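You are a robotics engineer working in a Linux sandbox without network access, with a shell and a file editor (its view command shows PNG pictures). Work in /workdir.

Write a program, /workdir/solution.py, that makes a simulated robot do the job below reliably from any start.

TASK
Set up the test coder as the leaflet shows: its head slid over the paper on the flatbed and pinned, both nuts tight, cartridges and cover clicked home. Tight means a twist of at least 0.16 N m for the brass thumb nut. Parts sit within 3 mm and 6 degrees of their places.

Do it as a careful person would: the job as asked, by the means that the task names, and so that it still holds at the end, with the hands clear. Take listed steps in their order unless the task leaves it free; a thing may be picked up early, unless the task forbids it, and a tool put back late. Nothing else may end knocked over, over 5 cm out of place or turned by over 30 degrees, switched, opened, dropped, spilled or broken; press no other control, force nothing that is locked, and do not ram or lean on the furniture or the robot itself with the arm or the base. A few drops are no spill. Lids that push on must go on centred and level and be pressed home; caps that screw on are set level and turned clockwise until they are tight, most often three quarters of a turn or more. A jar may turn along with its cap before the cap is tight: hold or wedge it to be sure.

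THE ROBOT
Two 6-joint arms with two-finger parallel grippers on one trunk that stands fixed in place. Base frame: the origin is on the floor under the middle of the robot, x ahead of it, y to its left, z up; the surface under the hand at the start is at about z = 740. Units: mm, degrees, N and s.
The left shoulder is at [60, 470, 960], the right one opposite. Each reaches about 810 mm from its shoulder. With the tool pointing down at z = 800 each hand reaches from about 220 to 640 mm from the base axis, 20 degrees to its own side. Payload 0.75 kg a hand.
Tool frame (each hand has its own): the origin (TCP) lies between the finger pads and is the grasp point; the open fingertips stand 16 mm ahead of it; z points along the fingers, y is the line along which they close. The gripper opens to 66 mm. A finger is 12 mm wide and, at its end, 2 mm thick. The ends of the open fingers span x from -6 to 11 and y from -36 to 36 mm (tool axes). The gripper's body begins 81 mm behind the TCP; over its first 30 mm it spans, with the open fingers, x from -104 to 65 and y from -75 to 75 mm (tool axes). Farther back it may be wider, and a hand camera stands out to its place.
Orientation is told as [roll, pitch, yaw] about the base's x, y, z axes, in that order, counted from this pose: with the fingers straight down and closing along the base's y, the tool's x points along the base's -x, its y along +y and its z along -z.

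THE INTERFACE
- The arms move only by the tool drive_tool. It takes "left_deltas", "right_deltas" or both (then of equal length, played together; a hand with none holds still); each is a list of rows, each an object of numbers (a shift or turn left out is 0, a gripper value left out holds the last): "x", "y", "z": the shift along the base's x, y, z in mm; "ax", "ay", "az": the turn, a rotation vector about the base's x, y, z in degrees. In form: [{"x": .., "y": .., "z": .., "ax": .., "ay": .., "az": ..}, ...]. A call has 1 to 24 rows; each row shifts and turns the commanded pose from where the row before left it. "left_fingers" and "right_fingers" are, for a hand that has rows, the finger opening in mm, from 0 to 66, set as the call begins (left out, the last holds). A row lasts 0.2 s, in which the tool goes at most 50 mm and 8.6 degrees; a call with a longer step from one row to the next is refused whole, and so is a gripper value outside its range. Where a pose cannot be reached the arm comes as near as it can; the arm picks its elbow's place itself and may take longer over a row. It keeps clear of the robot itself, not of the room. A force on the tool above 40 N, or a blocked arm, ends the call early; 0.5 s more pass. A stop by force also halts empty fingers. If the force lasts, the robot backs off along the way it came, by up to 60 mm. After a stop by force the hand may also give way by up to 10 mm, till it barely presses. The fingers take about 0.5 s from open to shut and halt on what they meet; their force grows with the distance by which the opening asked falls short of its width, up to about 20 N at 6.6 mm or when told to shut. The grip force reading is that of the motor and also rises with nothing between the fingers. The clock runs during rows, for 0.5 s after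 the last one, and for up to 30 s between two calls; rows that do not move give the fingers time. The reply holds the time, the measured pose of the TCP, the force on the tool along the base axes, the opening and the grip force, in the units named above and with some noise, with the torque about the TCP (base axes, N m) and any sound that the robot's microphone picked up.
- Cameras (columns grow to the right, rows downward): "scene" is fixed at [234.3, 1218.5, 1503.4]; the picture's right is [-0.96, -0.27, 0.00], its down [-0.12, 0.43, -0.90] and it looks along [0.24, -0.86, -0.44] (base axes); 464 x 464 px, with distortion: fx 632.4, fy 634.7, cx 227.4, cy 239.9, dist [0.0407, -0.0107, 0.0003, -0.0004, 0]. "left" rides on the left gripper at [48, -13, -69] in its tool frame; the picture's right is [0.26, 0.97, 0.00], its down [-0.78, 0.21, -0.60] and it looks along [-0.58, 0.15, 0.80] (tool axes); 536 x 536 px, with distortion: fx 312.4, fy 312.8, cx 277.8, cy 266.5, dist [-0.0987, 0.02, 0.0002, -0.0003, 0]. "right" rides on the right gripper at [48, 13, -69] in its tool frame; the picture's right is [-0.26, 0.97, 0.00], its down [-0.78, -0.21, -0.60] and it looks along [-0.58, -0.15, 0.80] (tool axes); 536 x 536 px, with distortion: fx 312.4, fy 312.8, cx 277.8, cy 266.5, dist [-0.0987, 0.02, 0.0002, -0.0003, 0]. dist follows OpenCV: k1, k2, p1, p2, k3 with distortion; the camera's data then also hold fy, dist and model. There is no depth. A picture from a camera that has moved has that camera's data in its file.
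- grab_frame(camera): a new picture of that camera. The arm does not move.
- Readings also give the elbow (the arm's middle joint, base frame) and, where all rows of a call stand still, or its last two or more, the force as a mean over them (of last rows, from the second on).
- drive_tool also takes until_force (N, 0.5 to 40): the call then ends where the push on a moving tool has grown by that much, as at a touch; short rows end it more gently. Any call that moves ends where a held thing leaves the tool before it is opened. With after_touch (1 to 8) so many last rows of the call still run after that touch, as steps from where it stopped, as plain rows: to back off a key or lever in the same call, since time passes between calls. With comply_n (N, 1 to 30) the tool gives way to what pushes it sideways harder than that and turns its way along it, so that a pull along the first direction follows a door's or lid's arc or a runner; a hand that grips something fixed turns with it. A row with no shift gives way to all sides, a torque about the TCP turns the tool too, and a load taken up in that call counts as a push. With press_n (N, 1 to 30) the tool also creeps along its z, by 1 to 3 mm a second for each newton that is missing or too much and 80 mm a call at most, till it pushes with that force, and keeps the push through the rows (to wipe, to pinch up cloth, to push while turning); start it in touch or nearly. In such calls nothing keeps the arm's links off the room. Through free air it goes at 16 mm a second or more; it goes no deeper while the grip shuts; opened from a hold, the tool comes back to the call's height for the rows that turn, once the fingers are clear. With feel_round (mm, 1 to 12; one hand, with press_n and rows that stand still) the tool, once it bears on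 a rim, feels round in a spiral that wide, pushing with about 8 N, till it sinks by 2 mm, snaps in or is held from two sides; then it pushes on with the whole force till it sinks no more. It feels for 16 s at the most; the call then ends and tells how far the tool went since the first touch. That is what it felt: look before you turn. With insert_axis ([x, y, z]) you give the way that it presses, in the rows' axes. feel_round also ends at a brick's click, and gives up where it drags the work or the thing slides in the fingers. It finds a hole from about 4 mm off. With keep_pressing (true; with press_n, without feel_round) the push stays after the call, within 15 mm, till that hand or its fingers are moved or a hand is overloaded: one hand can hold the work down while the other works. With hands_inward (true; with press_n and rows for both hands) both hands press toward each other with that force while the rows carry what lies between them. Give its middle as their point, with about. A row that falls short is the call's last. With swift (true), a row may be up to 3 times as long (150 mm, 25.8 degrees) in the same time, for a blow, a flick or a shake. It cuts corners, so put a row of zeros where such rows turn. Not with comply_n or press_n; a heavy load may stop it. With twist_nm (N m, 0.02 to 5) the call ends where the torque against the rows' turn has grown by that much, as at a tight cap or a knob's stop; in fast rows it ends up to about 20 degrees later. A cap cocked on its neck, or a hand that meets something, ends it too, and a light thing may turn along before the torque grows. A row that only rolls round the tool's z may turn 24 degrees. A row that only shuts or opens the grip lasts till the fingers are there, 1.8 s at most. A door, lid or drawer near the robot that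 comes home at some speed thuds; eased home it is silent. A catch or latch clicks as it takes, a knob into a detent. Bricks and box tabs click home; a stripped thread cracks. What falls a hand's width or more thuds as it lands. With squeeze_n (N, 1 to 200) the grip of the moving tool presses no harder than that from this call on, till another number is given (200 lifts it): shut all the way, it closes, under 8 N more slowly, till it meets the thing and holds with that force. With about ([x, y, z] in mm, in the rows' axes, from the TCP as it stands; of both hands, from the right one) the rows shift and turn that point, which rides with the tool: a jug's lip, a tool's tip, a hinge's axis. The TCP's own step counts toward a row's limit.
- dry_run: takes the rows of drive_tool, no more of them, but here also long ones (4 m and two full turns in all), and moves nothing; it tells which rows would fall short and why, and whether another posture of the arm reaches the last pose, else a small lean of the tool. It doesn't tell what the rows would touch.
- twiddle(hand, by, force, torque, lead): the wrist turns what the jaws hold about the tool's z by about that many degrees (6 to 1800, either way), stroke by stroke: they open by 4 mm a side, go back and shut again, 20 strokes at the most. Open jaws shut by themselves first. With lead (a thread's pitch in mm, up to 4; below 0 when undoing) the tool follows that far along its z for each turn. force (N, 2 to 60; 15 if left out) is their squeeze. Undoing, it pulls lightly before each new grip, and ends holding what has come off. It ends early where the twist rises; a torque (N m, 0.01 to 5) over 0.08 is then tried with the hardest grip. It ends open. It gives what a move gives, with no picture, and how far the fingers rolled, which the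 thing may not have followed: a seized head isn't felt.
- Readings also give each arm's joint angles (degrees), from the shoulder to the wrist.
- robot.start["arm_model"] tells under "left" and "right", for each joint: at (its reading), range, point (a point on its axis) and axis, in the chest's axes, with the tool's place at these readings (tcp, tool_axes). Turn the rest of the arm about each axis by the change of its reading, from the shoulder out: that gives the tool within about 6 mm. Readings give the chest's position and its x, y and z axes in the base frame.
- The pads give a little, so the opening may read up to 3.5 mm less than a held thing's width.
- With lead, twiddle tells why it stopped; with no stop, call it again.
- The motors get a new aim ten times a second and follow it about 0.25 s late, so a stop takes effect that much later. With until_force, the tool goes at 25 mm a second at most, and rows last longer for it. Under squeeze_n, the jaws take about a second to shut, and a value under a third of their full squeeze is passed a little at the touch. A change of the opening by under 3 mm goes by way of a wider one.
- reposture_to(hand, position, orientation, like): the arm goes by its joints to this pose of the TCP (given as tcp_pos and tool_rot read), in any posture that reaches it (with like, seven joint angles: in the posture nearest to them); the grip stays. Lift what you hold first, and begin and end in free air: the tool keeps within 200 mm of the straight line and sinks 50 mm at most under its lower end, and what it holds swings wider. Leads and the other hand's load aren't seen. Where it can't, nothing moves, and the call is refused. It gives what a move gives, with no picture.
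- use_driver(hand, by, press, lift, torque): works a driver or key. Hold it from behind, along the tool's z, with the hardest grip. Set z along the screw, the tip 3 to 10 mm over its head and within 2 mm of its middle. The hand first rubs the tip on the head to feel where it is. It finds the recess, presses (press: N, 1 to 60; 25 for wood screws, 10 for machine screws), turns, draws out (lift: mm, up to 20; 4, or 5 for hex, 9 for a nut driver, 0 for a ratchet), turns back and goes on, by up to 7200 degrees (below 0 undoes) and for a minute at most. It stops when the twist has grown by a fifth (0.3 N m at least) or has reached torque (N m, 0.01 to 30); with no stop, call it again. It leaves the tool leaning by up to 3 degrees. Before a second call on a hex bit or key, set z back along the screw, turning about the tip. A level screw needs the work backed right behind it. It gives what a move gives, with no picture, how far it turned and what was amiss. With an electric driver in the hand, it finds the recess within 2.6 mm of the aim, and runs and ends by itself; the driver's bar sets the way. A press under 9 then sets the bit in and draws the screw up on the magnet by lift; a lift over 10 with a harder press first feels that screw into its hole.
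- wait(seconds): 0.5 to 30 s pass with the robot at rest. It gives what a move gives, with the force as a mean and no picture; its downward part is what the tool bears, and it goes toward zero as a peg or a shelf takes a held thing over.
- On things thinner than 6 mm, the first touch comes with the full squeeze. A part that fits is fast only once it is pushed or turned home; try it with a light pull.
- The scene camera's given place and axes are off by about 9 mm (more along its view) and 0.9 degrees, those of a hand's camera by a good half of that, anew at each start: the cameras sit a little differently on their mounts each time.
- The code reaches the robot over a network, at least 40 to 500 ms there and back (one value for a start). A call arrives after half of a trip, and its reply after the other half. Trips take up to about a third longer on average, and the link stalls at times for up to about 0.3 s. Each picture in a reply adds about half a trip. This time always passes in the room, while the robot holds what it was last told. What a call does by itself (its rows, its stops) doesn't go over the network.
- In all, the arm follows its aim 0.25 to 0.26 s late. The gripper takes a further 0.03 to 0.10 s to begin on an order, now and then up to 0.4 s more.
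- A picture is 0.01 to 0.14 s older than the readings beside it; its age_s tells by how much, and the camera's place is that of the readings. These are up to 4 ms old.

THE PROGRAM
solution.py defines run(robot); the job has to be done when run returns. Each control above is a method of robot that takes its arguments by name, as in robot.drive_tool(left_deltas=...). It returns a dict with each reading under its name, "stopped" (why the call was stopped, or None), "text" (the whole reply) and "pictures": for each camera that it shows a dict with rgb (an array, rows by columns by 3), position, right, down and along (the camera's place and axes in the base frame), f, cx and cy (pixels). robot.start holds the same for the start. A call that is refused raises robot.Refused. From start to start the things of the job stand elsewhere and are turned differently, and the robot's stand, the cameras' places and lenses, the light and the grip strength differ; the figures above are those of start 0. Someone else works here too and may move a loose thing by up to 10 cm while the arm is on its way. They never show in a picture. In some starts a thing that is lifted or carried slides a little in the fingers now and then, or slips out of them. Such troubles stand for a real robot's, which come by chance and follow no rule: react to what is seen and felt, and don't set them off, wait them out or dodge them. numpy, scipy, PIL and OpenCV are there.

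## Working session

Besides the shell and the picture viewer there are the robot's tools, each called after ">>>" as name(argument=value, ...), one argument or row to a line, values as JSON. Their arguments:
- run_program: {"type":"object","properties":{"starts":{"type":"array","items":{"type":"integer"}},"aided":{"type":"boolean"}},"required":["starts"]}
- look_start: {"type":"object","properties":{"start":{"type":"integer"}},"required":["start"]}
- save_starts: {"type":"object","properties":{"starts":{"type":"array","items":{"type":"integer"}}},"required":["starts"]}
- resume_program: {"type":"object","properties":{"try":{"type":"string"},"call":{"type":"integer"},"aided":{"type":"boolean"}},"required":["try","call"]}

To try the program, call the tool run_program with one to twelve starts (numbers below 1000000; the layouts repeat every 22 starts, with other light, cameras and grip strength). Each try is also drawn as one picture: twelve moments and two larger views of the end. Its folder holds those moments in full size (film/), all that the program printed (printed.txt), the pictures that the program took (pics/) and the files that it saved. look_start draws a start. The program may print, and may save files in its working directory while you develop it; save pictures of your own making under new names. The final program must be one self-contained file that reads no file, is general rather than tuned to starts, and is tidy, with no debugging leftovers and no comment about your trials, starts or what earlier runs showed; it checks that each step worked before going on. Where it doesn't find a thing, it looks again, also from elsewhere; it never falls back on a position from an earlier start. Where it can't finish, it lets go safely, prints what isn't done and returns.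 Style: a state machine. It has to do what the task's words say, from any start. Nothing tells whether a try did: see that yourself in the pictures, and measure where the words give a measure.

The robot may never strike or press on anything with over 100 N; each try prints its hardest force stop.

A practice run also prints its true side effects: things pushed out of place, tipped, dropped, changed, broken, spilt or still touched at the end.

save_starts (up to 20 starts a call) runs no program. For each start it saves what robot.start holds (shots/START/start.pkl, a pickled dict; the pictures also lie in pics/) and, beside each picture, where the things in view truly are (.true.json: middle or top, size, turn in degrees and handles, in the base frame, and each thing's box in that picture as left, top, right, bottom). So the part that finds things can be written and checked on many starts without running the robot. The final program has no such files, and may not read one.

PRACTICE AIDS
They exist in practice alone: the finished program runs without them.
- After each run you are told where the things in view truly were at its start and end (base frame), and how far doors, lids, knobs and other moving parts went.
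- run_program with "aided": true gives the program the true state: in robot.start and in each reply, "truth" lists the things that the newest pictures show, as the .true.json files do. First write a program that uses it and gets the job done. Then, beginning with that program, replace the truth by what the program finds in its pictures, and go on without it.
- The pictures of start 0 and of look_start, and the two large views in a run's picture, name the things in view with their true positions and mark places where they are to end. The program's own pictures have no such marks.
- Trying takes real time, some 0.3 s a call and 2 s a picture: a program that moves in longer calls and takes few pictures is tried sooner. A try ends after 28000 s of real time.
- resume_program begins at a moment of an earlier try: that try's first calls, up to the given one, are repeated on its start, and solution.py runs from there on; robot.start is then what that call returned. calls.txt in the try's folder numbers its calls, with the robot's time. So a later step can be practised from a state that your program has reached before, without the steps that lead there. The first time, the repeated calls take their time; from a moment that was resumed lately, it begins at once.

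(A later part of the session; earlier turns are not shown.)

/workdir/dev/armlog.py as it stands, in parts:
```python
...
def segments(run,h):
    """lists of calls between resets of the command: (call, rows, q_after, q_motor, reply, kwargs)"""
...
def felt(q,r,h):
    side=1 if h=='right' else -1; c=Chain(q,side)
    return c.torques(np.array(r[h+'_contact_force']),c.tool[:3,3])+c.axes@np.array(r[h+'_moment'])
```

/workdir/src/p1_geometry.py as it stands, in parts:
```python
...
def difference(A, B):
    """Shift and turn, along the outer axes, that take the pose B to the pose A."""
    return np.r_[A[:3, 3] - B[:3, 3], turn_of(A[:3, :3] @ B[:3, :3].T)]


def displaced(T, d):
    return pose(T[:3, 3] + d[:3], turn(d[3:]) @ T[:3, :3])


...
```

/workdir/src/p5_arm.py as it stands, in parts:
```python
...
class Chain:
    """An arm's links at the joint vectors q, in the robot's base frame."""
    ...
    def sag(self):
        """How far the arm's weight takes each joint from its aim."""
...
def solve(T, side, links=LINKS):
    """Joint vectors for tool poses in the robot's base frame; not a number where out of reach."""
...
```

```bash
cd /workdir && cat src/p2_* src/p6_* src/p9_*
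```

```text
from p1_geometry import *  # local
# ---------------------------------------------------------------------------------------------
# Pictures, and fitting shapes to the edges in them.
# ---------------------------------------------------------------------------------------------


class View:
    """One picture of a hand camera. `pose` is the best estimate of where it was taken from."""

    def __init__(self, picture):
        self.rgb = np.ascontiguousarray(picture["rgb"][:, :, :3])
        self.size = np.array(self.rgb.shape[1::-1])
        self.focal = np.array([picture["f"], picture.get("fy", picture["f"])], float)
        self.centre = np.array([picture["cx"], picture["cy"]], float)
        self.dist = np.array(picture.get("dist", np.zeros(5)), float)
        axes = np.array([picture["right"], picture["down"], picture["along"]], float).T
        self.told = pose(picture["position"], Rotation.from_matrix(axes).as_matrix())
        self.pose = self.told
        self.tones = cv2.GaussianBlur(self.rgb.astype(np.float32), (0, 0), 0.7) + 25
        self.glare = cv2.erode(np.minimum(1, np.maximum(0, self.tones.min(2) - 255) / 15), np.ones((3, 3)))
        self.blind = np.zeros(self.rgb.shape[:2], bool)

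    @property
    def eye(self):
        return self.pose[:3, 3]

    def seen_from(self, T):
        """The same picture, taken to be seen from another pose."""
        view = copy.copy(self)
        view.pose = T
        return view

    def project(self, X):
        """Pixels of the points X; those far outside the field of view come to lie off the picture."""
        Y = (np.asarray(X, float) - self.eye) @ self.pose[:3, :3]
        depth = np.maximum(Y[..., 2], 1e-3)
        x, y = Y[..., 0] / depth, Y[..., 1] / depth
        r2 = np.minimum(x * x + y * y, 3.0)
        k1, k2, p1, p2, k3 = self.dist
        radial = 1 + r2 * (k1 + r2 * (k2 + r2 * k3))
        u = x * radial + 2 * p1 * x * y + p2 * (r2 + 2 * x * x)
        v = y * radial + p1 * (r2 + 2 * y * y) + 2 * p2 * x * y
        return np.clip(np.stack([u, v], -1) * self.focal + self.centre, -5000, 5000)

    def rays(self, pixels):
        K = np.array([[self.focal[0], 0, self.centre[0]], [0, self.focal[1], self.centre[1]], [0, 0, 1]])
        flat = cv2.undistortPoints(np.asarray(pixels, float).reshape(-1, 1, 2), K, self.dist)[:, 0]
        return unit(np.c_[flat, np.ones(len(flat))]) @ self.pose[:3, :3].T

    def on_level(self, pixels, z):
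        """Where the rays through these pixels meet the level z."""
        rays = self.rays(pixels)
        return self.eye + rays * ((z - self.eye[2]) / np.minimum(rays[:, 2], -1e-3))[:, None]

    def shows(self, pixels, border=3):
        inside = ((pixels > border) & (pixels < self.size - 1 - border)).all(-1)
        cell = np.clip(pixels + 0.5, 0, self.size - 1).astype(int)
        return inside & ~self.blind[cell[..., 1], cell[..., 0]]

    def outline_mask(self, shape):
        """The pixels that the shape covers."""
        mask = np.zeros(self.rgb.shape[:2], np.uint8)
        for corners in shape.corners:
            points = (corners[:, None] + corners).reshape(-1, 3) / 2
            points = points[(points - self.eye) @ self.pose[:3, 2] > 2]
            if len(points) > 2:
                hull = cv2.convexHull(np.round(self.project(points) * 8).astype(np.int32))
                cv2.fillConvexPoly(mask, hull, 1, shift=3)
        return mask.astype(bool)

    def sample(self, image, pixels):
        pixels = pixels.astype(np.float32)
        return cv2.remap(image, pixels[..., 0], pixels[..., 1], cv2.INTER_LINEAR,
                         borderMode=cv2.BORDER_REPLICATE)


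class Trace:
    """The edge points of a placed shape that a view should show."""

    def __init__(self, view, shape, others=()):
        edges = shape.edges
        to_eye = unit(view.eye - edges[:, Shape.PLACE])
        facing_a = (edges[:, Shape.FACE_A] * to_eye).sum(1)
        facing_b = (edges[:, Shape.FACE_B] * to_eye).sum(1)
        outline = (facing_a > 0) != (facing_b > 0)
        weight = np.where(outline, edges[:, Shape.OUTLINE], edges[:, Shape.CREASE])
        weight = weight * (outline | (np.minimum(facing_a, facing_b) > 0.1))
        pixels = view.project(edges[:, Shape.PLACE])
        index = np.flatnonzero((weight > 0) & view.shows(pixels))
        index = index[~hidden(view.eye, edges[index, Shape.PLACE], shape.solids + list(others))]
        edges, pixels = edges[index], pixels[index]
        places = edges[:, Shape.PLACE]
        along = view.project(places + 0.1 * edges[:, Shape.TANGENT]) - pixels
        across = unit(along)[:, ::-1] * (1, -1)
        outward = ((view.project(places + 0.1 * edges[:, Shape.OUT]) - pixels) * across).sum(1)
        is_patch = (edges[:, Shape.FACE_A] * edges[:, Shape.FACE_B]).sum(1) > 0.999
        self.view, self.index, self.places, self.pixels = view, index, places, pixels
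        self.across = across * np.where(outward < 0, -1, 1)[:, None]
        self.outline = outline[index]
        self.key = edges[:, Shape.KEY] * (self.outline | is_patch)[:, None]
        self.weight = weight[index] * np.minimum(1, np.linalg.norm(along, axis=1) * 10 * shape.step / 3)
        self.weight *= 1 - 0.8 * view.glare[pixels[:, 1].astype(int), pixels[:, 0].astype(int)]

    def contrast(self, reach):
        """Strength of the edge that each point stands for, at whole pixels across it."""
        offsets = np.arange(-reach - 1, reach + 2)
        line = self.pixels[:, None] + offsets[:, None] * self.across[:, None]
        side = self.across[:, None, ::-1] * (1.2, -1.2)
        tones = sum(self.view.sample(self.view.tones, line + k * side) for k in (-1, 0, 1)) / 3
        tones = np.log(tones) if reach > 5 else tones / tones.mean(1, keepdims=True)
        fall = (tones[:, :-2] - tones[:, 2:]) / 2
        keyed = np.maximum((fall * self.key[:, None]).sum(2), 0)
        strength = np.where(self.key.any(1)[:, None], keyed, np.linalg.norm(fall, axis=2))
        return strength * self.view.shows(line[:, 1:-1], 1)

    def search(self, reach, least=0.02):
        """For each point the offset of the likeliest edge within reach, and the trust in it."""
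        strength = self.contrast(reach + 1)
        left, mid, right = strength[:, :-2], strength[:, 1:-1], strength[:, 2:]
        peak = (mid >= left) & (mid > right) & (mid > least)
        offsets = np.arange(-reach, reach + 1)
        merit = peak * np.sqrt(np.minimum(mid, 0.3)) * np.exp(-0.5 * (offsets / (0.7 * reach)) ** 2)
        best = merit.argmax(1)
        rows = np.arange(len(best))
        a, b, c = left[rows, best], mid[rows, best], right[rows, best]
        fine = np.clip(0.5 * (a - c) / np.minimum(a - 2 * b + c, -1e-9), -0.5, 0.5)
        return offsets[best] + fine, peak[rows, best] * np.minimum(1, b / (3 * least))

    def slopes(self, frame):
        """How each point moves across its edge when the shape shifts or turns in this frame."""
        moves = np.stack([self.view.project(self.places + 0.05 * axis) - self.pixels
                          for axis in frame[:3, :3].T], 1) / 0.05
        by_shift = (moves * self.across[:, None]).sum(2)
        return np.c_[by_shift, np.cross(apply(inverse(frame), self.places), by_shift) * RAD]


class Fit:
    """A fitted pose, its covariance, the share of expected edges found and how many were expected."""

    def __init__(self, T, covariance, share, expected):
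        self.pose, self.covariance, self.share, self.expected = T, covariance, share, expected


def fit_shape(views, shape, guess, spread, reaches=(8, 5, 3, 2), frame=None, others=(), prior=None):
    """Moves the shape from the guess until its edges lie on those in the views.

    `spread` tells how far it may shift and turn, along the axes and about the origin of `frame`,
    from the pose `prior` (the guess, unless given). A list of shapes gives one for each view.
    """
    shapes = shape if isinstance(shape, list) else [shape] * len(views)
    prior = guess if prior is None else prior
    frame = prior if frame is None else frame
    stiffness = np.diag(1 / np.square(np.asarray(spread, float)))
    offset = to_vector(inverse(frame) @ guess @ inverse(prior) @ frame)
    T, normal, share, expected = guess, stiffness, 0.0, 0.0
    for reach in reaches:
        traces = [Trace(view, each.at(T), others) for view, each in zip(views, shapes)]
        traces = [t for t in traces if len(t.index)]
        if not traces:
            return Fit(T, np.linalg.inv(stiffness), 0.0, 0.0)
        found = [t.search(reach) for t in traces]
        gaps, trust = (np.concatenate(column) for column in zip(*found))
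        weight = np.concatenate([t.weight for t in traces])
        J = np.vstack([t.slopes(pose(apply(frame, offset[:3]), frame[:3, :3])) for t in traces])
        step = np.zeros(6)
        for width in np.geomspace(reach, max(0.6, reach / 4), 5):
            w = weight * trust / (1 + ((gaps - J @ step) / width) ** 2) ** 2 / (1.5 + reach / 4) ** 2
            normal = J.T @ (J * w[:, None]) + stiffness
            step = np.linalg.solve(normal, J.T @ (w * gaps) - stiffness @ offset)
        offset = to_vector(displaced(from_vector(offset), step))
        T = frame @ from_vector(offset) @ inverse(frame) @ prior
        expected = weight.sum()
        share = (weight * trust * np.exp(-0.5 * ((gaps - J @ step) / 1.2) ** 2)).sum() / max(expected, 1e-6)
    return Fit(T, np.linalg.inv(normal), share, expected)


def best_moves(trace, frame, moves, count, reach=40, blur=2.0):
    """Of many small moves of a shape (rows of shift and turn), those that meet the most edges."""
    keep = np.flatnonzero(trace.weight > 0.2)[::max(1, len(trace.index) // 400)]
    strength = np.minimum(trace.contrast(reach)[keep] / 0.08, 1).astype(np.float32)
    strength = cv2.GaussianBlur(strength, (int(4 * blur) | 1, 1), blur)
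    strength = np.pad(strength - strength.mean(1, keepdims=True), ((0, 0), (1, 1)))
    cells = np.rint(moves.astype(np.float32) @ trace.slopes(frame)[keep].T.astype(np.float32))
    cells = np.clip(cells + reach + 1, 0, 2 * reach + 2).astype(np.int32)
    merit = strength[np.arange(len(keep)), cells] @ trace.weight[keep]
    chosen = []
    for k in np.argsort(-merit)[:400]:
        if all(np.abs(cells[k] - cells[j]).mean() > 2 * blur for j in chosen):
            chosen.append(k)
            if len(chosen) == count:
                break
    return moves[chosen], merit[chosen]


def grid(*axes):
    return np.array(list(itertools.product(*axes)), float)
from p5_arm import *  # local
# ---------------------------------------------------------------------------------------------
# Finding the coder and the leaflet.
# ---------------------------------------------------------------------------------------------

TABLE_HEIGHT = 740.0


def grow(mask, pixels):
    return cv2.dilate(mask.astype(np.uint8), np.ones((2 * pixels + 1,) * 2, np.uint8)) > 0


def on_table(x, y, heading, z=0.0):
    return pose((x, y, z), turn((0, 0, heading)))


def placed(points, placings):
    """The points for each placing, a row of x, y and heading."""
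    return points @ np.swapaxes(about(2, placings[:, 2]), 1, 2) + np.c_[placings[:, :2], 0 * placings[:, 2]][:, None]


def flatbed_guesses(view, count=5):
    """Likely poses of the coder in the robot's base frame: white paper on a grey bed on a warm table."""
    along = np.linspace(-95, 75, 7)
    round_bed = np.r_[grid(along, (-150, 250), [0]), grid([-135], np.linspace(-100, 200, 8), [0])]
    groups = ((grid(along, (-32, 0, 32), [BED]), (0.7, 0)), (grid(along, (-105, -72, 72, 105), [BED]), (-0.7, -0.5)),
              (grid(along[:4], (140, 175, 205), [BED]), (-0.3, -0.5)), (round_bed, (0.2, 1)))
    tones = cv2.GaussianBlur(np.log(view.tones), (0, 0), 2)
    traits = np.dstack([tones.mean(2) / 0.3, (tones[:, :, 0] - tones[:, :, 2]) / 0.07])
    traits = np.clip(traits - np.percentile(traits[~view.blind], (25, 75), 0).mean(0), -1, 1) * ~view.blind[:, :, None]
    traits = cv2.copyMakeBorder(cv2.GaussianBlur(traits, (0, 0), 3)[1:-1, 1:-1], 1, 1, 1, 1, cv2.BORDER_CONSTANT)
    placings = grid(np.arange(250, 700, 14), np.arange(-450, 450, 12), np.arange(-30, 31, 7.5))
    merit = sum(view.sample(traits, view.project(placed(points + TABLE_HEIGHT * EZ, placings))).mean(1) @ signs
                for points, signs in groups)
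    chosen = []
    for k in np.argsort(-merit)[:800]:
        if len(chosen) < count and all(np.linalg.norm((placings[k] - other) * (1, 1, 3)) > 40 for other in chosen):
            chosen.append(placings[k])
    return [on_table(*placing, TABLE_HEIGHT) for placing in chosen]


def fit_coder(view, coder, guess, others=(), search=False):
    """The pose at which the view shows the coder, given how far off the view's own pose may be."""
    frame = pose(view.eye)
    if not search:
        return fit_shape([view], coder, guess, (8, 8, 8, 2, 2, 2), (8, 5, 3, 2), frame, others)
    trace = Trace(view, coder.at(guess), others)
    if len(trace.index) < 100:
        return Fit(guess, np.eye(6), 0.0, 0.0)
    angles = np.arange(-6, 6.1, 0.6)
    moves, _ = best_moves(trace, frame, grid([0], [0], [0], angles, angles, angles), 4, reach=50)
    fits = [fit_shape([view], coder, frame @ from_vector(move) @ inverse(frame) @ guess, (40, 40, 25, 5, 5, 5),
                      (14, 12, 9, 6, 4, 3, 2), frame, others, guess) for move in moves]
    return max(fits, key=lambda fit: fit.share)


# How dark the leaflet's print is, in squares of 30 mm.
LEAFLET_PRINT = np.array([[int(c) for c in row] for row in (
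    "22133200000000", "13111120012211", "46534322322532", "11211211210011", "11110012211001",
    "24411003732561", "01112223333431", "11101441014320", "23414784029860", "34411341127650")], float).ravel()
LEAFLET_SLOPE = np.array([0.5, 0, 0.866])
LEAFLET = Shape().hull([(x, y, z) for y in (-212, 212) for x, z in ((-2, 0), (151, 267), (195, 0), (160, 267))])


def find_leaflet(views, coder):
    """The leaflet's pose, from how well its print matches the views, and that match (up to 1)."""
    squares = grid(np.arange(285, 14, -30), np.arange(195, -196, -30))
    points = np.outer(squares[:, 0], LEAFLET_SLOPE) + np.outer(squares[:, 1], EY)
    images = []
    for view in views:
        free = np.pad(~(view.blind | grow(view.outline_mask(coder), 2))[1:-1, 1:-1], 1).astype(np.float32)
        grey = cv2.GaussianBlur(np.log(view.tones).mean(2) * free, (0, 0), 6)
        images.append(np.dstack([grey / np.maximum(cv2.GaussianBlur(free, (0, 0), 6), 1e-3), free]))

    def best_of(placings):
        merit, seen = np.zeros(len(placings)), np.zeros(len(placings))
        for view, image in zip(views, images):
            samples = view.sample(image, view.project(placed(points, placings)))
            w = samples[..., 1] > 0.9
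            n = w.sum(1) + 1e-6
            a, b = (w * (v - ((w * v).sum(1) / n)[:, None]) for v in (-samples[..., 0], LEAFLET_PRINT))
            merit += n * (a * b).sum(1) / np.sqrt(((a * a).sum(1) + 0.002 * n) * (b * b).sum(1) + 1e-9)
            seen += n
        k = np.argmax(merit / np.sqrt(seen))
        return placings[k], merit[k] / max(seen[k], 40)

    rough, _ = best_of(grid(np.arange(140, 440, 14), np.arange(-300, 560, 12), np.arange(-30, 31, 7.5)))
    fine, match = best_of(rough + grid(np.arange(-15, 16, 3), np.arange(-12, 13, 3), np.arange(-7.5, 8, 1.5)))
    return on_table(*fine), match
from p8_plan import *  # local
# ---------------------------------------------------------------------------------------------
# Finding loose parts: colour tells where to look, and the edges tell what lies there.
# ---------------------------------------------------------------------------------------------

# For each colour, as seen against the table's: the hue, how far it may stray, the least strength.
HUES = {"green": (158, 32, 0.2), "red": (-5, 22, 0.3), "orange": (47, 18, 0.28), "yellow": (86, 24, 0.22),
        "blue": (243, 25, 0.36)}
CELL = 5.0
RESTING = (8, 8, 0.5, 0.4, 0.4, 15)


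def ramp(x):
    return np.clip(x + 0.5, 0, 1)


def colour_match(view, pixels, colour):
    """How much the pixels look like this colour, from 0 to 1."""
    tones = np.log(view.sample(view.tones, pixels[None])[0]) - view.table_tone
    a, b = tones[:, 0] - tones[:, 1], tones[:, 1] - tones[:, 2]
    if colour == "dark":
        unlike_table = np.maximum(ramp((-0.05 - b) / 0.05), ramp((-0.6 - tones.mean(1)) / 0.2))
        return unlike_table * ramp((0.33 - np.hypot(a, b)) / 0.1)
    if colour == "table":
        return ramp((0.06 - np.hypot(a, b)) / 0.03) * ramp((tones.mean(1) + 0.5) / 0.1)
    hue, stray, least = HUES[colour]
    off = np.abs((np.arctan2(b, a) / RAD - hue + 180) % 360 - 180)
    return ramp((np.hypot(a, b) - least) / 0.12) * ramp((stray - off) / 8)


def seen_points(view, X, solids):
    """The indices and pixels of those points that the view shows."""
    pixels = view.project(X)
    index = np.flatnonzero(view.shows(pixels))
    index = index[~hidden(view.eye, X[index], solids)]
    return index, pixels[index]


def table_tone(views, X, solids):
    """The colour that the views mostly show at the points X."""
    pixels = [(view, seen_points(view, X, solids)[1]) for view in views]
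    return np.log(np.median(np.vstack([view.sample(view.tones, p[None])[0] for view, p in pixels if len(p)]), 0))


def colour_maps(views, colours, solids, X):
    """For each colour how much of it the views show at the points X, and how well they are seen."""
    count, sums = np.zeros(len(X)), np.zeros((len(colours), len(X)))
    for view in views:
        index, pixels = seen_points(view, X, solids)
        if len(index):
            weight = (300 / np.linalg.norm(X[index] - view.eye, axis=1)) ** 2
            count[index] += weight
            sums[:, index] += [weight * colour_match(view, pixels, colour) for colour in colours]
    return sums / np.maximum(count, 1e-6), count


def table_extent(views, scene, area):
    """The spans in x and y of the table's top, within the area."""
    xs, ys = (np.arange(low, high, CELL) for low, high in area)
    (bare,), _ = colour_maps(views, ["table"], scene.coder().solids + scene.solids(), grid(xs, ys, [1]))
    bare = cv2.morphologyEx((bare > 0.5).astype(np.uint8).reshape(len(xs), -1), cv2.MORPH_OPEN, np.ones((5, 5)))
    _, labels, stats, _ = cv2.connectedComponentsWithStats(bare)
    large = np.flatnonzero(stats[1:, cv2.CC_STAT_AREA] > 0.3 * stats[1:, cv2.CC_STAT_AREA].max(initial=1)) + 1
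    rows, columns = np.nonzero(np.isin(labels, large))
    return np.array([np.percentile(xs[rows], (0.2, 99.8)), np.percentile(ys[columns], (0.2, 99.8))]) if len(rows) else area


def colour_spots(views, colours, solids, area):
    """For each colour, the places in the area where most views show a spot of it, best first."""
    xs, ys = (np.arange(low, high, CELL) for low, high in area)
    cells = grid(xs, ys, [0])
    on_coder = grow(((ground(cells) > 0) | on_rack(cells)).reshape(len(xs), -1), 1)
    spots = {colour: [] for colour in colours}
    for height, wanted in ((9, colours), (34, [colour for colour in colours if colour in ("yellow", "red", "blue")])):
        X = cells + np.outer(ground(cells) + height, EZ)
        maps, count = colour_maps(views if wanted else [], wanted, solids, X)
        for colour, amount in zip(wanted, maps):
            seen = (count > 0).reshape(on_coder.shape) * (~on_coder if colour == "dark" else 1.0) * 1.0
            size = (8 if colour == "dark" else 6) / CELL
            inner, outer = (cv2.GaussianBlur(amount.reshape(seen.shape) ** 2 * seen, (0, 0), s)
                            / (cv2.GaussianBlur(seen, (0, 0), s) + 0.1) for s in (size, 3 * size))
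            peaks = (inner - 0.7 * outer) * seen
            tops = np.flatnonzero((peaks == cv2.dilate(peaks, np.ones((7, 7)))) & (peaks > 0.03))
            spots[colour] += [(peaks.flat[k], X[k]) for k in tops]
    for colour, found in spots.items():
        spots[colour] = []
        for _, X in sorted(found, key=lambda spot: -spot[0]):
            if all(np.linalg.norm((X - other)[:2]) > 11 for other in spots[colour]):
                spots[colour].append(X)
    return spots


def views_of(views, place, solids, most=4):
    """The nearest views that show this place."""
    X = place + np.array([(0, 0, 0), (12, 0, 4), (-12, 0, 4), (0, 12, 4), (0, -12, 4)])
    merits = [len(seen_points(view, X, solids)[0]) ** 2 / np.linalg.norm(view.eye - place) for view in views]
    return [views[k] for k in np.argsort(merits)[::-1][:most] if merits[k] > 0]


def in_the_way(views, place, radius, solids):
    """Those of the solids that may hide something round the place from one of the views."""
    if not solids:
        return []
    X = np.vstack([np.linspace(place, view.eye, int(np.linalg.norm(place - view.eye) / 15) + 2) for view in views])
    planes, starts = stacked(solids)
    gaps = np.maximum.reduceat(planes[:, :3] @ X.T + planes[:, 3:], starts).min(1)
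    return [solid for solid, gap in zip(solids, gaps) if gap < radius + 8]


def cover_of(views, points, colour, solids):
    """How much of these points has the colour, in each view that shows enough of them."""
    seen = [(view, seen_points(view, points, solids)[1]) for view in views]
    return [np.minimum(1, 1.3 * colour_match(view, pixels, colour)).mean()
            for view, pixels in seen if len(pixels) > 0.4 * len(points)]


def likeness(views, kind, fit, solids):
    """How much the views look as if the fitted part were there, from 0 to 1."""
    coloured = max(cover_of(views, apply(fit.pose, kind.insides[0]), kind.colour, solids), default=0)
    bare = np.mean([np.mean(cover_of(views, apply(fit.pose, points), "table", solids) or 0) for points in kind.insides])
    return fit.share * min(1, 0.5 + coloured / 0.6) * (1 - 0.5 * bare) * fit.expected / (fit.expected + 3)


def fit_resting(views, kind, T, solids, reaches=(6, 4, 3, 2)):
    fit = fit_shape(views, kind.shape, T, RESTING, reaches, pose(apply(T, kind.middle)), solids)
    fit.likeness = likeness(views, kind, fit, solids)
    return fit


def fit_at_spot(views, kind, stance, spot, solids):
    """The best fit of a part in this stance whose body lies about the spot."""
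    view, body = views[0], apply(stance, kind.insides[0].mean(0))
    centre = view.on_level(view.project(spot), ground(spot) + body[2])[0] if len(views) == 1 else spot
    scale = np.linalg.norm(centre - view.eye) / view.focal[0]
    reach = 0.5 * kind.radius + 2
    moves = grid(*[np.arange(-reach, reach, 1.8 * scale)] * 2, [0], [0], [0], [0])
    upright = abs(stance[2, 2]) > 0.9
    span = 1 if kind.is_round and upright else 180 if kind in (GUIDE, NUT, ROLLER) or len(kind.twins) == 2 and upright else 360
    guesses = []
    for heading in np.arange(0, span, 12):
        T = on_table(centre[0], centre[1], heading, ground(spot)) @ shifted(stance, -body * (1, 1, 0))
        trace = Trace(view, kind.shape.at(T), solids)
        if (trace.weight > 0.2).sum() > 8:
            for move, merit in zip(*best_moves(trace, np.eye(4), moves, 1 if span > 1 else 3, int(1.5 * reach / scale), 1.3)):
                guesses.append((merit / np.sqrt(trace.weight.sum()), heading, shifted(T, move[:3])))
    guesses.sort(key=lambda guess: -guess[0])
    unlike = [guess for guess in guesses if abs((guess[1] - guesses[0][1] + 180) % 360 - 180) > span / 3]
    fits = [fit_resting(views, kind, T, solids) for _, _, T in guesses[:2 if unlike else 3] + unlike[:2]]
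    return max(fits, key=lambda fit: fit.likeness, default=None)


def find_parts(views, scene, area, least=0.62):
    """Adds to the scene those of the missing parts that the views show within the area."""
    def is_missing(kind):
        return sum(part.kind is kind for part in scene.parts) < STOCK[kind]

    def is_taken(place):
        return clearance(place[None], scene.solids())[0] < 3

    def accept(fit, kind):
        if is_missing(kind) and not is_taken(apply(fit.pose, kind.middle)):
            scene.parts.append(Part(kind, fit.pose))
            scene.parts[-1].fit = fit  # dev

    coder = scene.coder().solids
    colours = [colour for colour in KEYS if any(kind.colour == colour and is_missing(kind) for kind in STOCK)]
    for colour, spots in colour_spots(views, colours, coder + scene.solids(), area).items():
        doubtful = []
        for stances in (slice(0, 1), slice(1, None)):
            for spot in spots[:10 if stances.start == 0 else 4]:
                kinds = [kind for kind in STOCK if kind.colour == colour and is_missing(kind)]
                near = views_of(views, spot, coder + scene.solids()) if kinds and not is_taken(spot) else []
                if near:
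                    solids = in_the_way(near, spot, 70, coder + scene.solids())
                    fits = [(fit_at_spot(near, kind, stance, spot, solids), kind)
                            for kind in kinds for stance in kind.stances[stances]]
                    fit, kind = max(fits, key=lambda each: each[0].likeness if each[0] else 0, default=(None, None))
                    if fit and fit.likeness > 0.76:
                        accept(fit, kind)
                    elif fit and fit.likeness > least:
                        doubtful.append((fit, kind))
        for fit, kind in sorted(doubtful, key=lambda each: -each[0].likeness):
            accept(fit, kind)
```

```bash
cd /workdir && cat runs/015_start8/say.txt runs/015_start9/say.txt | cut -c1-200; cat dev/armlog.py tools/t_arm.py; ls runs/015_start8; head -c 1500 runs/015_start8/calls.txt
```

```text
[1] [ 47.81  44.35  44.57   0.22  89.86  27.98]
[10] step all     tcp sd [ 0.41  0.45  0.72] slack [ 0.07  1.08  0.02  0.33  0.54  0.31] sd [ 0.08  0.16  0.26  0.10  0.19  0.10]
[19] ramp4 all    tcp sd [ 0.53  0.32  1.32] slack [ 0.12  1.25 -0.44  0.40  0.69  0.18] sd [ 0.06  0.24  0.29  0.10  0.25  0.07]
[28] step w       tcp sd [ 0.84  0.66  1.05] slack [ 0.12  0.82 -0.71  0.31  0.78  0.30] sd [ 0.07  0.04  0.19  0.09  0.19  0.11]
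[37] ramp4 w      tcp sd [ 0.52  0.53  0.62] slack [ 0.14  0.74 -0.77  0.34  0.67  0.24] sd [ 0.05  0.06  0.21  0.08  0.17  0.09]
[46] ramp10 w     tcp sd [ 0.85  0.23  0.68] slack [ 0.03  0.76 -0.83  0.35  0.50  0.16] sd [ 0.08  0.08  0.27  0.11  0.21  0.10]
[55] dither all   tcp sd [ 0.60  0.65  1.53] slack [-0.36  0.83 -1.33  0.37  0.59 -0.06] sd [ 0.04  0.14  0.36  0.10  0.23  0.07]
[73] dither2 all  tcp sd [ 0.75  0.34  1.27] slack [-0.39  0.69 -0.48  0.55  0.28 -0.11] sd [ 0.04  0.18  0.34  0.08  0.24  0.08]
[91] dither20 all tcp sd [ 0.63  0.62  1.74] slack [-0.41  0.22  0.51  0.69 -0.10 -0.33] sd [ 0.04  0.11  0.34  0.06  0.21  0.10]
[100] dither w     tcp sd [ 0.32  0.40  1.26] slack [-0.43  0.26  0.71  0.73 -0.30 -0.42] sd [ 0.04  0.06  0.25  0.05  0.22  0.12]
[109] big all      tcp sd [ 0.73  0.43  1.18] slack [-0.36  0.83  1.14  0.83 -0.24 -0.24] sd [ 0.09  0.13  0.28  0.14  0.23  0.16]
[118] big slow     tcp sd [ 0.53  0.44  1.06] slack [-0.31  0.82  1.08  0.79 -0.08 -0.30] sd [ 0.05  0.09  0.10  0.11  0.15  0.08]
[1] [ 47.86  43.95  45.24   0.13  89.64  28.03]
[10] step all     tcp sd [ 1.08  1.10  2.01] slack [ 0.06  0.82  0.16  0.29  0.52  0.40] sd [ 0.06  0.48  0.78  0.07  0.41  0.09]
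[19] ramp4 all    tcp sd [ 0.69  0.97  2.04] slack [ 0.15  0.93 -0.12  0.19  0.52  0.36] sd [ 0.10  0.15  0.19  0.13  0.16  0.10]
[28] step w       tcp sd [ 0.77  1.03  1.71] slack [ 0.21  0.42 -0.34  0.23  0.54  0.56] sd [ 0.14  0.07  0.31  0.11  0.24  0.13]
[37] ramp4 w      tcp sd [ 0.89  0.66  1.73] slack [ 0.13  0.29  0.03  0.25  0.35  0.47] sd [ 0.05  0.16  0.34  0.08  0.25  0.09]
[46] ramp10 w     tcp sd [ 1.01  0.57  1.44] slack [ 0.00  0.16  0.31  0.27 -0.01  0.39] sd [ 0.14  0.04  0.25  0.13  0.24  0.22]
[55] dither all   tcp sd [ 0.78  1.08  3.06] slack [-0.18  0.26 -0.13  0.14 -0.18  0.06] sd [ 0.12  0.34  0.37  0.05  0.24  0.13]
[73] dither2 all  tcp sd [ 0.50  0.68  2.43] slack [-0.19  0.50 -0.54  0.04  0.05  0.03] sd [ 0.07  0.29  0.28  0.07  0.20  0.09]
[91] dither20 all tcp sd [ 0.57  0.77  2.89] slack [-0.13  0.47 -0.26  0.09 -0.01  0.20] sd [ 0.06  0.25  0.29  0.06  0.23  0.21]
[100] dither w     tcp sd [ 0.52  0.33  2.65] slack [-0.12  0.32 -0.13  0.11 -0.10  0.45] sd [ 0.06  0.28  0.43  0.12  0.32  0.10]
[109] big all      tcp sd [ 0.70  1.42  1.68] slack [-0.06  0.84  0.52  0.16 -0.30  0.56] sd [ 0.08  0.37  0.79  0.09  0.38  0.14]
[118] big slow     tcp sd [ 0.39  0.40  1.59] slack [ 0.06  1.22 -0.23  0.26  0.20  0.54] sd [ 0.06  0.24  0.37  0.12  0.28  0.08]
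from data import *
def qof(r,h):
    side=1 if h=='right' else -1
    R=Rotation.from_euler('xyz',r[h+'_tool_rot'],degrees=True).as_matrix()
    return solve(pose(r[h+'_tcp_pos'],R@FINGERS_DOWN),side)
def segments(run,h):
    """lists of calls between resets of the command: (call, rows, q_after, q_motor, reply, kwargs)"""
    log=pickle.load(open(rundir(run)+'/log.pkl','rb'))[0]; segs=[[]]; prev=log[0][2]
    for i,(name,k,r,t) in enumerate(log):
        if name in('start','grab_frame','wait'): continue
        if name!='drive_tool' or r['stopped'] or 'press_n' in k:
            segs.append([]); prev=r; continue
        if h+'_deltas' in k:
            rows=np.array([[x.get(a,0) for a in('x','y','z','ax','ay','az')] for x in k[h+'_deltas']])
            segs[-1].append(dict(call=i,rows=rows,q0=qof(prev,h),q=qof(r,h),qm=np.delete(r[h+'_joint angles'],2),r=r,k=k))
        prev=r
    return segs
def felt(q,r,h):
    side=1 if h=='right' else -1; c=Chain(q,side)
    return c.torques(np.array(r[h+'_contact_force']),c.tool[:3,3])+c.axes@np.array(r[h+'_moment'])
import sys; sys.path.insert(0,'/workdir/dev')
from armlog import *
np.set_printoptions(precision=2,suppress=True,linewidth=200,floatmode='fixed',sign=' ')
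run,h,a,b=sys.argv[1],sys.argv[2],int(sys.argv[3]),int(sys.argv[4]); side=1 if h=='right' else -1
seg=segments(run,h)[0]; q=seg[0]['q0']; aim=Chain(q-Chain(q,side).sag(),side).tool
for c in seg:
    a0=solve(aim,side)
    for r in c['rows']: aim=displaced(aim,r)
    s=solve(aim,side)-c['q']+Chain(c['q'],side).sag()
    if a<=c['call']<=b: print('%3d %2d'%(c['call'],len(c['rows'])),'daim',np.clip(solve(aim,side)-a0,-9.9,9.9),'dq',np.clip(c['q']-c['q0'],-9.9,9.9),'slack',s)
calls.txt
film
film.png
log.pkl
pics
printed.txt
say.txt
solution.py
1 2.3 s drive_tool
2 4.2 s drive_tool
3 6.0 s drive_tool
4 7.9 s drive_tool
5 9.8 s drive_tool
6 11.7 s drive_tool
7 13.6 s drive_tool
8 15.5 s drive_tool
9 17.4 s drive_tool
10 19.3 s drive_tool
11 21.7 s drive_tool
12 24.3 s drive_tool
13 26.8 s drive_tool
14 29.3 s drive_tool
15 31.8 s drive_tool
16 34.3 s drive_tool
17 36.8 s drive_tool
18 39.2 s drive_tool
19 41.7 s drive_tool
20 43.6 s drive_tool
21 45.5 s drive_tool
22 47.6 s drive_tool
23 49.5 s drive_tool
24 51.4 s drive_tool
25 53.3 s drive_tool
26 55.2 s drive_tool
27 57.1 s drive_tool
28 59.0 s drive_tool
29 61.5 s drive_tool
30 63.9 s drive_tool
31 66.4 s drive_tool
32 68.9 s drive_tool
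33 71.4 s drive_tool
34 73.9 s drive_tool
35 76.4 s drive_tool
36 78.8 s drive_tool
37 81.3 s drive_tool
38 85.0 s drive_tool
39 88.7 s drive_tool
40 92.4 s drive_tool
41 96.1 s drive_tool
42 99.8 s drive_tool
43 103.5 s drive_tool
44 107.2 s drive_tool
45 110.9 s drive_tool
46 114.6 s drive_tool
47 118.8 s drive_tool
48 123.1 s drive_tool
49 127.4 s drive_tool
50 131.7 s drive_tool
51 136.0 s drive_tool
52 140.3 s drive_tool
53 144.6 s drive_tool
54 148.9 s drive_tool
55 153.2 s drive_tool
56 158.8 s drive_tool
57 159.8 s drive_tool
58 165.3 s drive_tool
59 166.4 s drive_tool
60 171.9 s drive_tool
61 173.0 s drive_tool
62 178.5 s drive_tool
63 179.6 s drive_tool
64 185.0 s drive_tool
65 186.1 s drive_tool
66 191.6 s drive_tool
67 192.7 s drive_tool
68 198.2 s drive_tool
69 199.3 s drive_tool
70 204.8 s drive_tool
71 205.8 s drive
```

```bash
cd /workdir && cat > tools/t_drift.py <<'EOF'
import sys; sys.path.insert(0,'/workdir/dev')
from armlog import *
np.set_printoptions(precision=2,suppress=True,linewidth=200,floatmode='fixed',sign=' ')
run=sys.argv[1]; h='left'; side=-1
seg=segments(run,h)[0]; q=seg[0]['q0']; aim=Chain(q-Chain(q,side).sag(),side).tool
for c in seg:
    for r in c['rows']: aim=displaced(aim,r)
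    d=difference(Chain(c['q'],side).tool,aim)
    print('%3d %2d'%(c['call'],len(c['rows'])),d, solve(aim,side)-c['q']+Chain(c['q'],side).sag(), felt(c['q'],c['r'],h))
EOF
timeout 100 python3 tools/t_drift.py 015_start8 | sed -n '1,56p;92,118p'
```

```text
  1  8 [ -3.43   1.70 -11.04   1.51   1.34   0.23] [-0.15  0.22  0.52  0.04 -0.85 -0.38] [-0.04  1.39  3.06 -0.05  2.59  0.00]
  2  6 [ 0.77  1.00 -6.94  0.63  0.38  0.03] [ 0.08  0.61  0.57  0.16  0.01  0.05] [ 0.24 -1.14 -1.05 -0.00 -0.51 -0.02]
  3  6 [ 1.27  1.10 -6.04  0.50  0.32 -0.07] [ 0.14  0.68  0.62  0.11  0.03  0.21] [ 0.26 -1.16 -0.86  0.01 -0.35 -0.04]
  4  6 [ 1.27  1.20 -6.94  0.57  0.51 -0.07] [ 0.18  0.50  0.78  0.02 -0.13  0.25] [ 0.21  0.01  0.58  0.01  0.52 -0.00]
  5  6 [ 1.57  0.70 -6.24  0.56  0.19  0.03] [ 0.08  0.56  0.80  0.25  0.02  0.06] [-0.01 -1.05 -0.67 -0.07 -0.19  0.01]
  6  6 [ 1.67  0.80 -6.54  0.76  0.44  0.13] [ 0.12  0.20  1.42  0.20 -0.55 -0.01] [ 0.23 -0.49 -0.07 -0.01  0.11 -0.03]
  7  6 [ 0.77  1.00 -5.64  0.65  0.16 -0.07] [ 0.01  0.76  0.54  0.34  0.02  0.08] [ 0.24 -1.47 -0.92  0.02 -0.23 -0.01]
  8  6 [ 0.67  0.40 -7.94  0.82  0.31 -0.07] [-0.04  0.38  0.82  0.34 -0.09  0.04] [ 0.23  0.17  0.89  0.04  0.78 -0.02]
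  9  6 [ 0.47 -0.20 -5.94  0.69  0.25 -0.07] [-0.08  0.43  1.10  0.29 -0.29 -0.00] [ 0.28 -1.95 -1.38  0.04 -0.46 -0.00]
 10  6 [ 1.27  0.20 -5.64  0.56  0.19 -0.17] [ 0.03  0.51  1.02  0.25 -0.15  0.20] [-0.00 -1.34 -1.11 -0.01 -0.52  0.00]
 11  9 [ 1.47  1.40 -6.54  0.69  0.25  0.13] [ 0.11  0.60  0.67  0.29 -0.03 -0.02] [ 0.14 -1.36 -0.92  0.01 -0.17 -0.01]
 12  9 [ 1.47  1.60 -6.44  0.75  0.12  0.03] [ 0.08  0.70  0.51  0.43  0.07  0.05] [-0.20 -1.52 -1.09 -0.14 -0.31 -0.03]
 13  9 [ -0.13   2.00 -10.14   1.27   0.68   0.13] [ 0.00  0.27  0.59  0.37 -0.35 -0.13] [-0.33  0.52  1.90 -0.14  1.68 -0.02]
 14  9 [ 1.07  2.30 -7.94  0.82  0.63  0.13] [ 0.21  0.50  0.59  0.11 -0.21  0.08] [ 0.04  0.43  1.21 -0.01  0.97 -0.01]
 15  9 [ 0.57  2.40 -6.04  0.75  0.12  0.13] [ 0.06  1.09 -0.14  0.43  0.33 -0.07] [ 0.05 -1.27 -1.09 -0.06 -0.37 -0.00]
 16  9 [ 1.27  1.80 -6.44  0.56  0.19  0.23] [ 0.14  0.90  0.14  0.25  0.34 -0.09] [ 0.36 -1.25 -0.96  0.11 -0.30 -0.04]
 17  9 [ 1.47  2.10 -7.24  0.85  0.41  0.13] [ 0.16  0.51  0.70  0.29 -0.20  0.03] [ 0.19 -0.76  0.12  0.04  0.55 -0.03]
 18  9 [ 1.47  1.60 -5.74  0.69  0.25  0.23] [ 0.12  0.65  0.74  0.30 -0.15 -0.10] [ 0.18 -1.37 -1.00  0.03 -0.37 -0.01]
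 19  9 [ 0.87  1.50 -6.64  0.59  0.29  0.13] [ 0.10  0.81  0.26  0.21  0.21 -0.02] [-0.33 -0.67 -0.26 -0.19  0.10 -0.01]
 20  6 [ -0.13   2.70 -10.64   1.34   0.86  -0.17] [ 0.08  0.24  0.56  0.28 -0.46  0.25] [-0.31  0.44  1.03 -0.16  0.88 -0.01]
 21  6 [  1.47   1.80 -10.94   0.98   0.47   0.03] [ 0.12  0.28  0.42  0.33  0.17  0.09] [ 0.06 -0.20  0.59 -0.05  0.67  0.01]
 22  6 [ -0.13   3.00 -12.64   1.18   1.03   0.03] [ 0.19  0.31  0.04  0.05 -0.01  0.16] [-0.04  0.80  1.10 -0.08  0.63 -0.02]
 23  6 [ -0.03   2.90 -12.64   1.28   1.00   0.13] [ 0.15  0.21  0.23  0.14 -0.15  0.03] [-0.34  1.33  2.21 -0.20  1.52 -0.03]
 24  6 [ -1.33   2.50 -13.74   1.41   1.05   0.03] [ 0.01  0.24 -0.04  0.18 -0.05 -0.02] [-0.02  1.05  2.42 -0.07  1.89  0.02]
 25  6 [ -0.43   3.10 -14.04   1.41   1.05  -0.07] [ 0.12  0.19  0.00  0.18 -0.03  0.19] [ 0.22  0.60  1.90 -0.02  1.59 -0.03]
 26  6 [  0.47   1.10 -11.14   1.01   0.56   0.13] [ 0.02  0.23  0.48  0.29  0.07 -0.12] [-0.19 -1.05 -0.99 -0.10 -0.54  0.02]
 27  6 [  1.17   2.10 -12.94   0.95   0.69  -0.07] [ 0.19  0.26  0.08  0.15  0.41  0.26] [ 0.44 -1.64 -2.21  0.09 -1.46  0.05]
 28  6 [  0.47   1.80 -13.34   1.14   0.62  -0.07] [ 0.05  0.24  0.05  0.33  0.37  0.12] [ 0.00 -0.66 -0.70 -0.04 -0.45  0.04]
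 29  9 [ -0.33   3.10 -12.44   1.56   0.89   0.13] [ 0.05  0.17  0.35  0.41 -0.36 -0.08] [-0.31  1.80  3.30 -0.14  2.42 -0.02]
 30  9 [  0.07   2.40 -12.84   1.43   0.83   0.13] [ 0.05  0.06  0.47  0.37 -0.24 -0.09] [-0.13  0.22  0.34 -0.13  0.19 -0.03]
 31  9 [ -0.03   3.70 -14.74   1.50   1.02   0.03] [ 0.16  0.19 -0.13  0.27  0.05  0.13] [-0.49  0.17  0.67 -0.24  0.53 -0.01]
 32  9 [ -0.33   3.70 -14.54   1.50   1.02   0.03] [ 0.14  0.26 -0.22  0.27  0.07  0.11] [-0.24  0.92  1.57 -0.16  1.05  0.04]
 33  9 [ -0.23   3.40 -14.14   1.41   1.06   0.23] [ 0.16  0.22 -0.07  0.18  0.01 -0.07] [-0.43  0.80  1.77 -0.24  1.35  0.00]
 34  9 [  0.77   2.70 -14.14   1.15   0.94   0.13] [ 0.22  0.14  0.09  0.10  0.21  0.09] [-0.11 -0.76 -1.50 -0.09 -1.11 -0.01]
 35  9 [ -0.43   3.00 -13.94   1.41   1.05   0.03] [ 0.12  0.17  0.07  0.18 -0.07  0.09] [-0.49  1.16  1.94 -0.26  1.33 -0.02]
 36  9 [ -0.53   3.00 -13.24   1.50   1.02   0.03] [ 0.08  0.14  0.25  0.27 -0.28  0.05] [ 0.35  0.99  1.56  0.03  1.00 -0.04]
 37  9 [  0.97   2.20 -13.34   1.18   0.71   0.23] [ 0.13  0.12  0.26  0.28  0.18 -0.10] [-0.25 -0.40 -0.93 -0.17 -0.80 -0.04]
 38 15 [  0.27   2.80 -13.34   1.49   0.70   0.04] [ 0.04  0.16  0.19  0.50 -0.02  0.01] [-0.71 -0.82 -0.93 -0.31 -0.57  0.02]
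 39 15 [  0.07   3.00 -13.54   1.37   0.96   0.13] [ 0.14  0.16  0.16  0.23 -0.07  0.01] [ 0.09  0.31  0.48 -0.05  0.23  0.00]
 40 15 [ -1.03   3.20 -13.44   1.57   1.21   0.03] [ 0.09  0.09  0.30  0.18 -0.46  0.06] [ 0.00  1.74  2.91 -0.07  2.03 -0.03]
 41 15 [ -0.53   2.80 -13.24   1.50   1.02   0.13] [ 0.06  0.09  0.34  0.27 -0.32 -0.07] [-0.17 -0.53 -0.93 -0.15 -0.68  0.00]
 42 15 [ -1.13   3.00 -14.44   1.53   1.12   0.13] [ 0.05  0.16 -0.02  0.22 -0.12 -0.08] [ 0.28  0.54  0.54  0.08  0.23  0.03]
 43 15 [ -1.33   2.90 -14.84   1.50   1.02   0.03] [ 0.01  0.28 -0.32  0.27  0.15 -0.02] [ 0.20 -0.25 -1.75  0.05 -1.66  0.03]
 44 15 [ -1.73   2.50 -14.24   1.35   1.18  -0.07] [ 0.03  0.28 -0.20  0.05  0.04  0.10] [-0.14  0.30  0.22 -0.12 -0.05  0.01]
 45 15 [ -1.43   2.60 -12.84   1.69   0.95   0.13] [-0.08  0.13  0.34  0.45 -0.45 -0.22] [-0.15 -1.17 -1.69 -0.09 -1.10 -0.01]
 46 15 [ -3.03   3.10 -14.64   1.79   1.23   0.03] [-0.12  0.29 -0.31  0.31 -0.24 -0.15] [ 0.10 -0.55 -0.46 -0.04 -0.15 -0.01]
 47 18 [ -4.53   0.50 -12.84   1.48   1.24  -0.17] [-0.34  0.26  0.10  0.09 -0.38 -0.17] [-0.08  1.06  1.68 -0.01  1.09 -0.00]
 48 18 [ -4.73   1.10 -17.04   1.77   1.45  -0.17] [-0.33  0.02 -0.25  0.12 -0.15 -0.15] [ 0.23  0.03 -0.59  0.05 -0.63  0.02]
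 49 18 [ -4.23   1.00 -13.84   1.57   1.21  -0.07] [-0.31  0.26 -0.09  0.18 -0.24 -0.24] [-0.06 -1.02 -1.67 -0.12 -1.09 -0.01]
 50 18 [ -5.03   1.80 -15.54   1.95   1.39   0.03] [-0.36  0.15 -0.22  0.30 -0.41 -0.39] [ 0.04 -0.03 -0.69  0.03 -0.64 -0.04]
 51 18 [ -4.73   1.20 -16.34   1.70   1.27  -0.07] [-0.35  0.24 -0.54  0.22  0.09 -0.28] [-0.34 -1.35 -3.11 -0.17 -2.44  0.02]
 52 18 [ -4.33   1.20 -14.44   1.73   1.04  -0.07] [-0.39  0.32 -0.31  0.40 -0.08 -0.32] [-0.19 -1.82 -2.76 -0.07 -1.80  0.01]
 53 18 [ -5.53   0.80 -17.94   1.74   1.36  -0.17] [-0.42  0.21 -0.78  0.17  0.28 -0.25] [ 0.05 -1.33 -3.33 -0.07 -2.67 -0.03]
 54 18 [ -6.13   3.00 -17.44   2.09   1.44  -0.17] [-0.38  0.51 -1.25  0.34  0.12 -0.21] [-0.35  1.12  0.52 -0.05 -0.10  0.03]
 55 18 [ -5.33   1.50 -13.84   1.89   1.20  -0.17] [-0.44  0.36 -0.27  0.40 -0.38 -0.27] [ 0.38  0.62  0.30  0.06  0.00 -0.04]
 56 24 [ -4.77   0.74 -15.18   1.78   1.02  -0.16] [-0.47  0.28 -0.38  0.46 -0.00 -0.31] [ 0.41 -1.30 -2.80  0.18 -2.14 -0.02]
 92 16 [ -2.13  -1.60 -10.94   1.49   0.71   0.13] [-0.45 -0.39  1.68  0.50 -0.96 -0.57] [-0.12  1.71  2.23 -0.08  1.34  0.04]
 93 16 [ -1.93  -1.40 -10.54   1.59   0.67   0.14] [-0.45 -0.45  1.86  0.59 -1.13 -0.58] [ 0.21  1.42  2.11  0.04  1.40  0.02]
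 94 16 [-1.93 -0.70 -8.94  1.59  0.68  0.24] [-0.40 -0.27  1.84  0.59 -1.29 -0.63] [-0.31 -0.48 -0.35 -0.17 -0.03  0.01]
 95 16 [-2.43 -1.40 -8.64  1.65  0.55  0.34] [-0.54 -0.29  1.93  0.73 -1.32 -0.86] [ 0.04 -0.73 -0.99 -0.04 -0.58  0.01]
 96 16 [ -1.73  -1.30 -11.84   1.55   0.58   0.24] [-0.44 -0.36  1.45  0.64 -0.72 -0.67] [ 0.02  0.32 -0.01  0.06 -0.22  0.03]
 97 16 [ -1.63  -1.10 -10.94   1.55   0.58   0.24] [-0.42 -0.33  1.57  0.64 -0.87 -0.65] [ 0.06 -0.25 -0.65  0.01 -0.57  0.01]
 98 16 [ -1.83  -0.20 -11.84   1.71   0.74   0.34] [-0.37 -0.33  1.38  0.63 -0.92 -0.70] [-0.25 -0.25 -1.12 -0.14 -1.06  0.01]
 99 16 [ -2.03  -0.60 -12.34   1.68   0.64   0.04] [-0.43 -0.28  1.19  0.68 -0.68 -0.46] [ 0.47 -1.00 -1.55  0.13 -1.03 -0.01]
100 16 [ -2.63  -0.90 -10.94   1.62   0.77   0.03] [-0.45 -0.26  1.44  0.54 -0.98 -0.48] [ 0.06  1.85  2.73  0.06  1.80  0.00]
101  8 [ 0.77 -2.50 -1.64  0.77 -0.41  0.04] [-0.41  0.21  2.33  0.85 -0.91 -0.43] [-0.39 -1.04 -0.82 -0.15 -0.38 -0.03]
102  9 [ 0.77 -1.40 -1.44  0.84 -0.22 -0.16] [-0.30  0.28  2.23  0.75 -1.07 -0.12] [ 0.29 -1.56 -1.23  0.05 -0.47  0.01]
103  9 [ 0.07 -2.00 -1.94  0.67 -0.38  0.14] [-0.40  0.56  1.63  0.77 -0.51 -0.52] [ 0.05 -1.04 -0.71 -0.00 -0.21  0.01]
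104  8 [ 0.67 -1.40 -3.24  0.72  0.03  0.13] [-0.21  0.22  2.01  0.48 -0.87 -0.33] [-0.08 -1.60 -1.47 -0.10 -0.70 -0.01]
105  9 [-1.43 -1.10 -5.44  1.13  0.31  0.24] [-0.38  0.19  1.64  0.56 -0.97 -0.61] [ 0.10  0.92  2.36 -0.01  1.95  0.02]
106  9 [ 0.07 -1.50 -2.64  1.09 -0.10  0.24] [-0.39  0.09  2.35  0.84 -1.28 -0.61] [-0.27 -1.89 -1.26 -0.21 -0.22 -0.01]
107  9 [ 0.17 -2.10 -2.04  1.02 -0.29  0.04] [-0.46  0.13  2.40  0.94 -1.18 -0.48] [-0.01 -0.96 -0.23 -0.09  0.24  0.03]
108  9 [-0.93 -2.50 -3.74  0.96 -0.16  0.04] [-0.52  0.24  1.87  0.80 -0.80 -0.55] [ 0.52 -1.33 -0.63  0.20  0.00 -0.02]
109  9 [ 0.57 -1.80 -2.64  0.74 -0.19  0.04] [-0.31  0.29  1.99  0.67 -0.79 -0.33] [-0.49 -0.60  0.44 -0.19  0.73 -0.01]
110 16 [-0.03 -1.00 -4.24  1.09 -0.10  0.14] [-0.36  0.26  1.74  0.84 -0.83 -0.49] [-0.14 -0.15  0.92 -0.06  1.04 -0.01]
111 16 [ 0.47 -1.90 -2.34  0.74 -0.19  0.34] [-0.33  0.28  2.06  0.67 -0.85 -0.65] [ 0.42 -1.86 -1.64  0.11 -0.68 -0.01]
112 16 [ 0.97 -1.80 -1.84  0.77 -0.41  0.14] [-0.35  0.34  2.04  0.85 -0.76 -0.47] [ 0.52 -1.26 -0.64  0.14 -0.03 -0.03]
113 15 [ 1.17 -1.90 -3.34  0.71 -0.28  0.24] [-0.29  0.23  1.96  0.72 -0.61 -0.51] [-0.14 -1.18 -1.15 -0.11 -0.63 -0.01]
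114 16 [ 0.67 -2.50 -2.64  0.52 -0.21  0.23] [-0.31  0.30  1.96  0.54 -0.59 -0.53] [-0.43 -1.50 -1.07 -0.16 -0.38 -0.03]
115 16 [-0.63 -0.90 -5.34  1.19  0.18  0.24] [-0.35  0.11  1.81  0.70 -1.01 -0.58] [ 0.42  1.03  1.94  0.12  1.43 -0.03]
116 16 [ 0.57 -2.00 -3.14  0.74 -0.19  0.14] [-0.33  0.24  1.98  0.67 -0.73 -0.45] [-0.47 -0.94 -0.33 -0.22  0.13  0.00]
117 16 [-0.03 -1.70 -4.44  1.09 -0.10  0.14] [-0.41  0.08  2.03  0.84 -0.94 -0.54] [ 0.35 -0.26  0.77  0.06  0.92 -0.03]
118 16 [ 0.67 -1.40 -3.54  0.68 -0.06  0.13] [-0.23  0.32  1.75  0.53 -0.62 -0.35] [-0.26 -0.63 -0.15 -0.06  0.13 -0.02]
```

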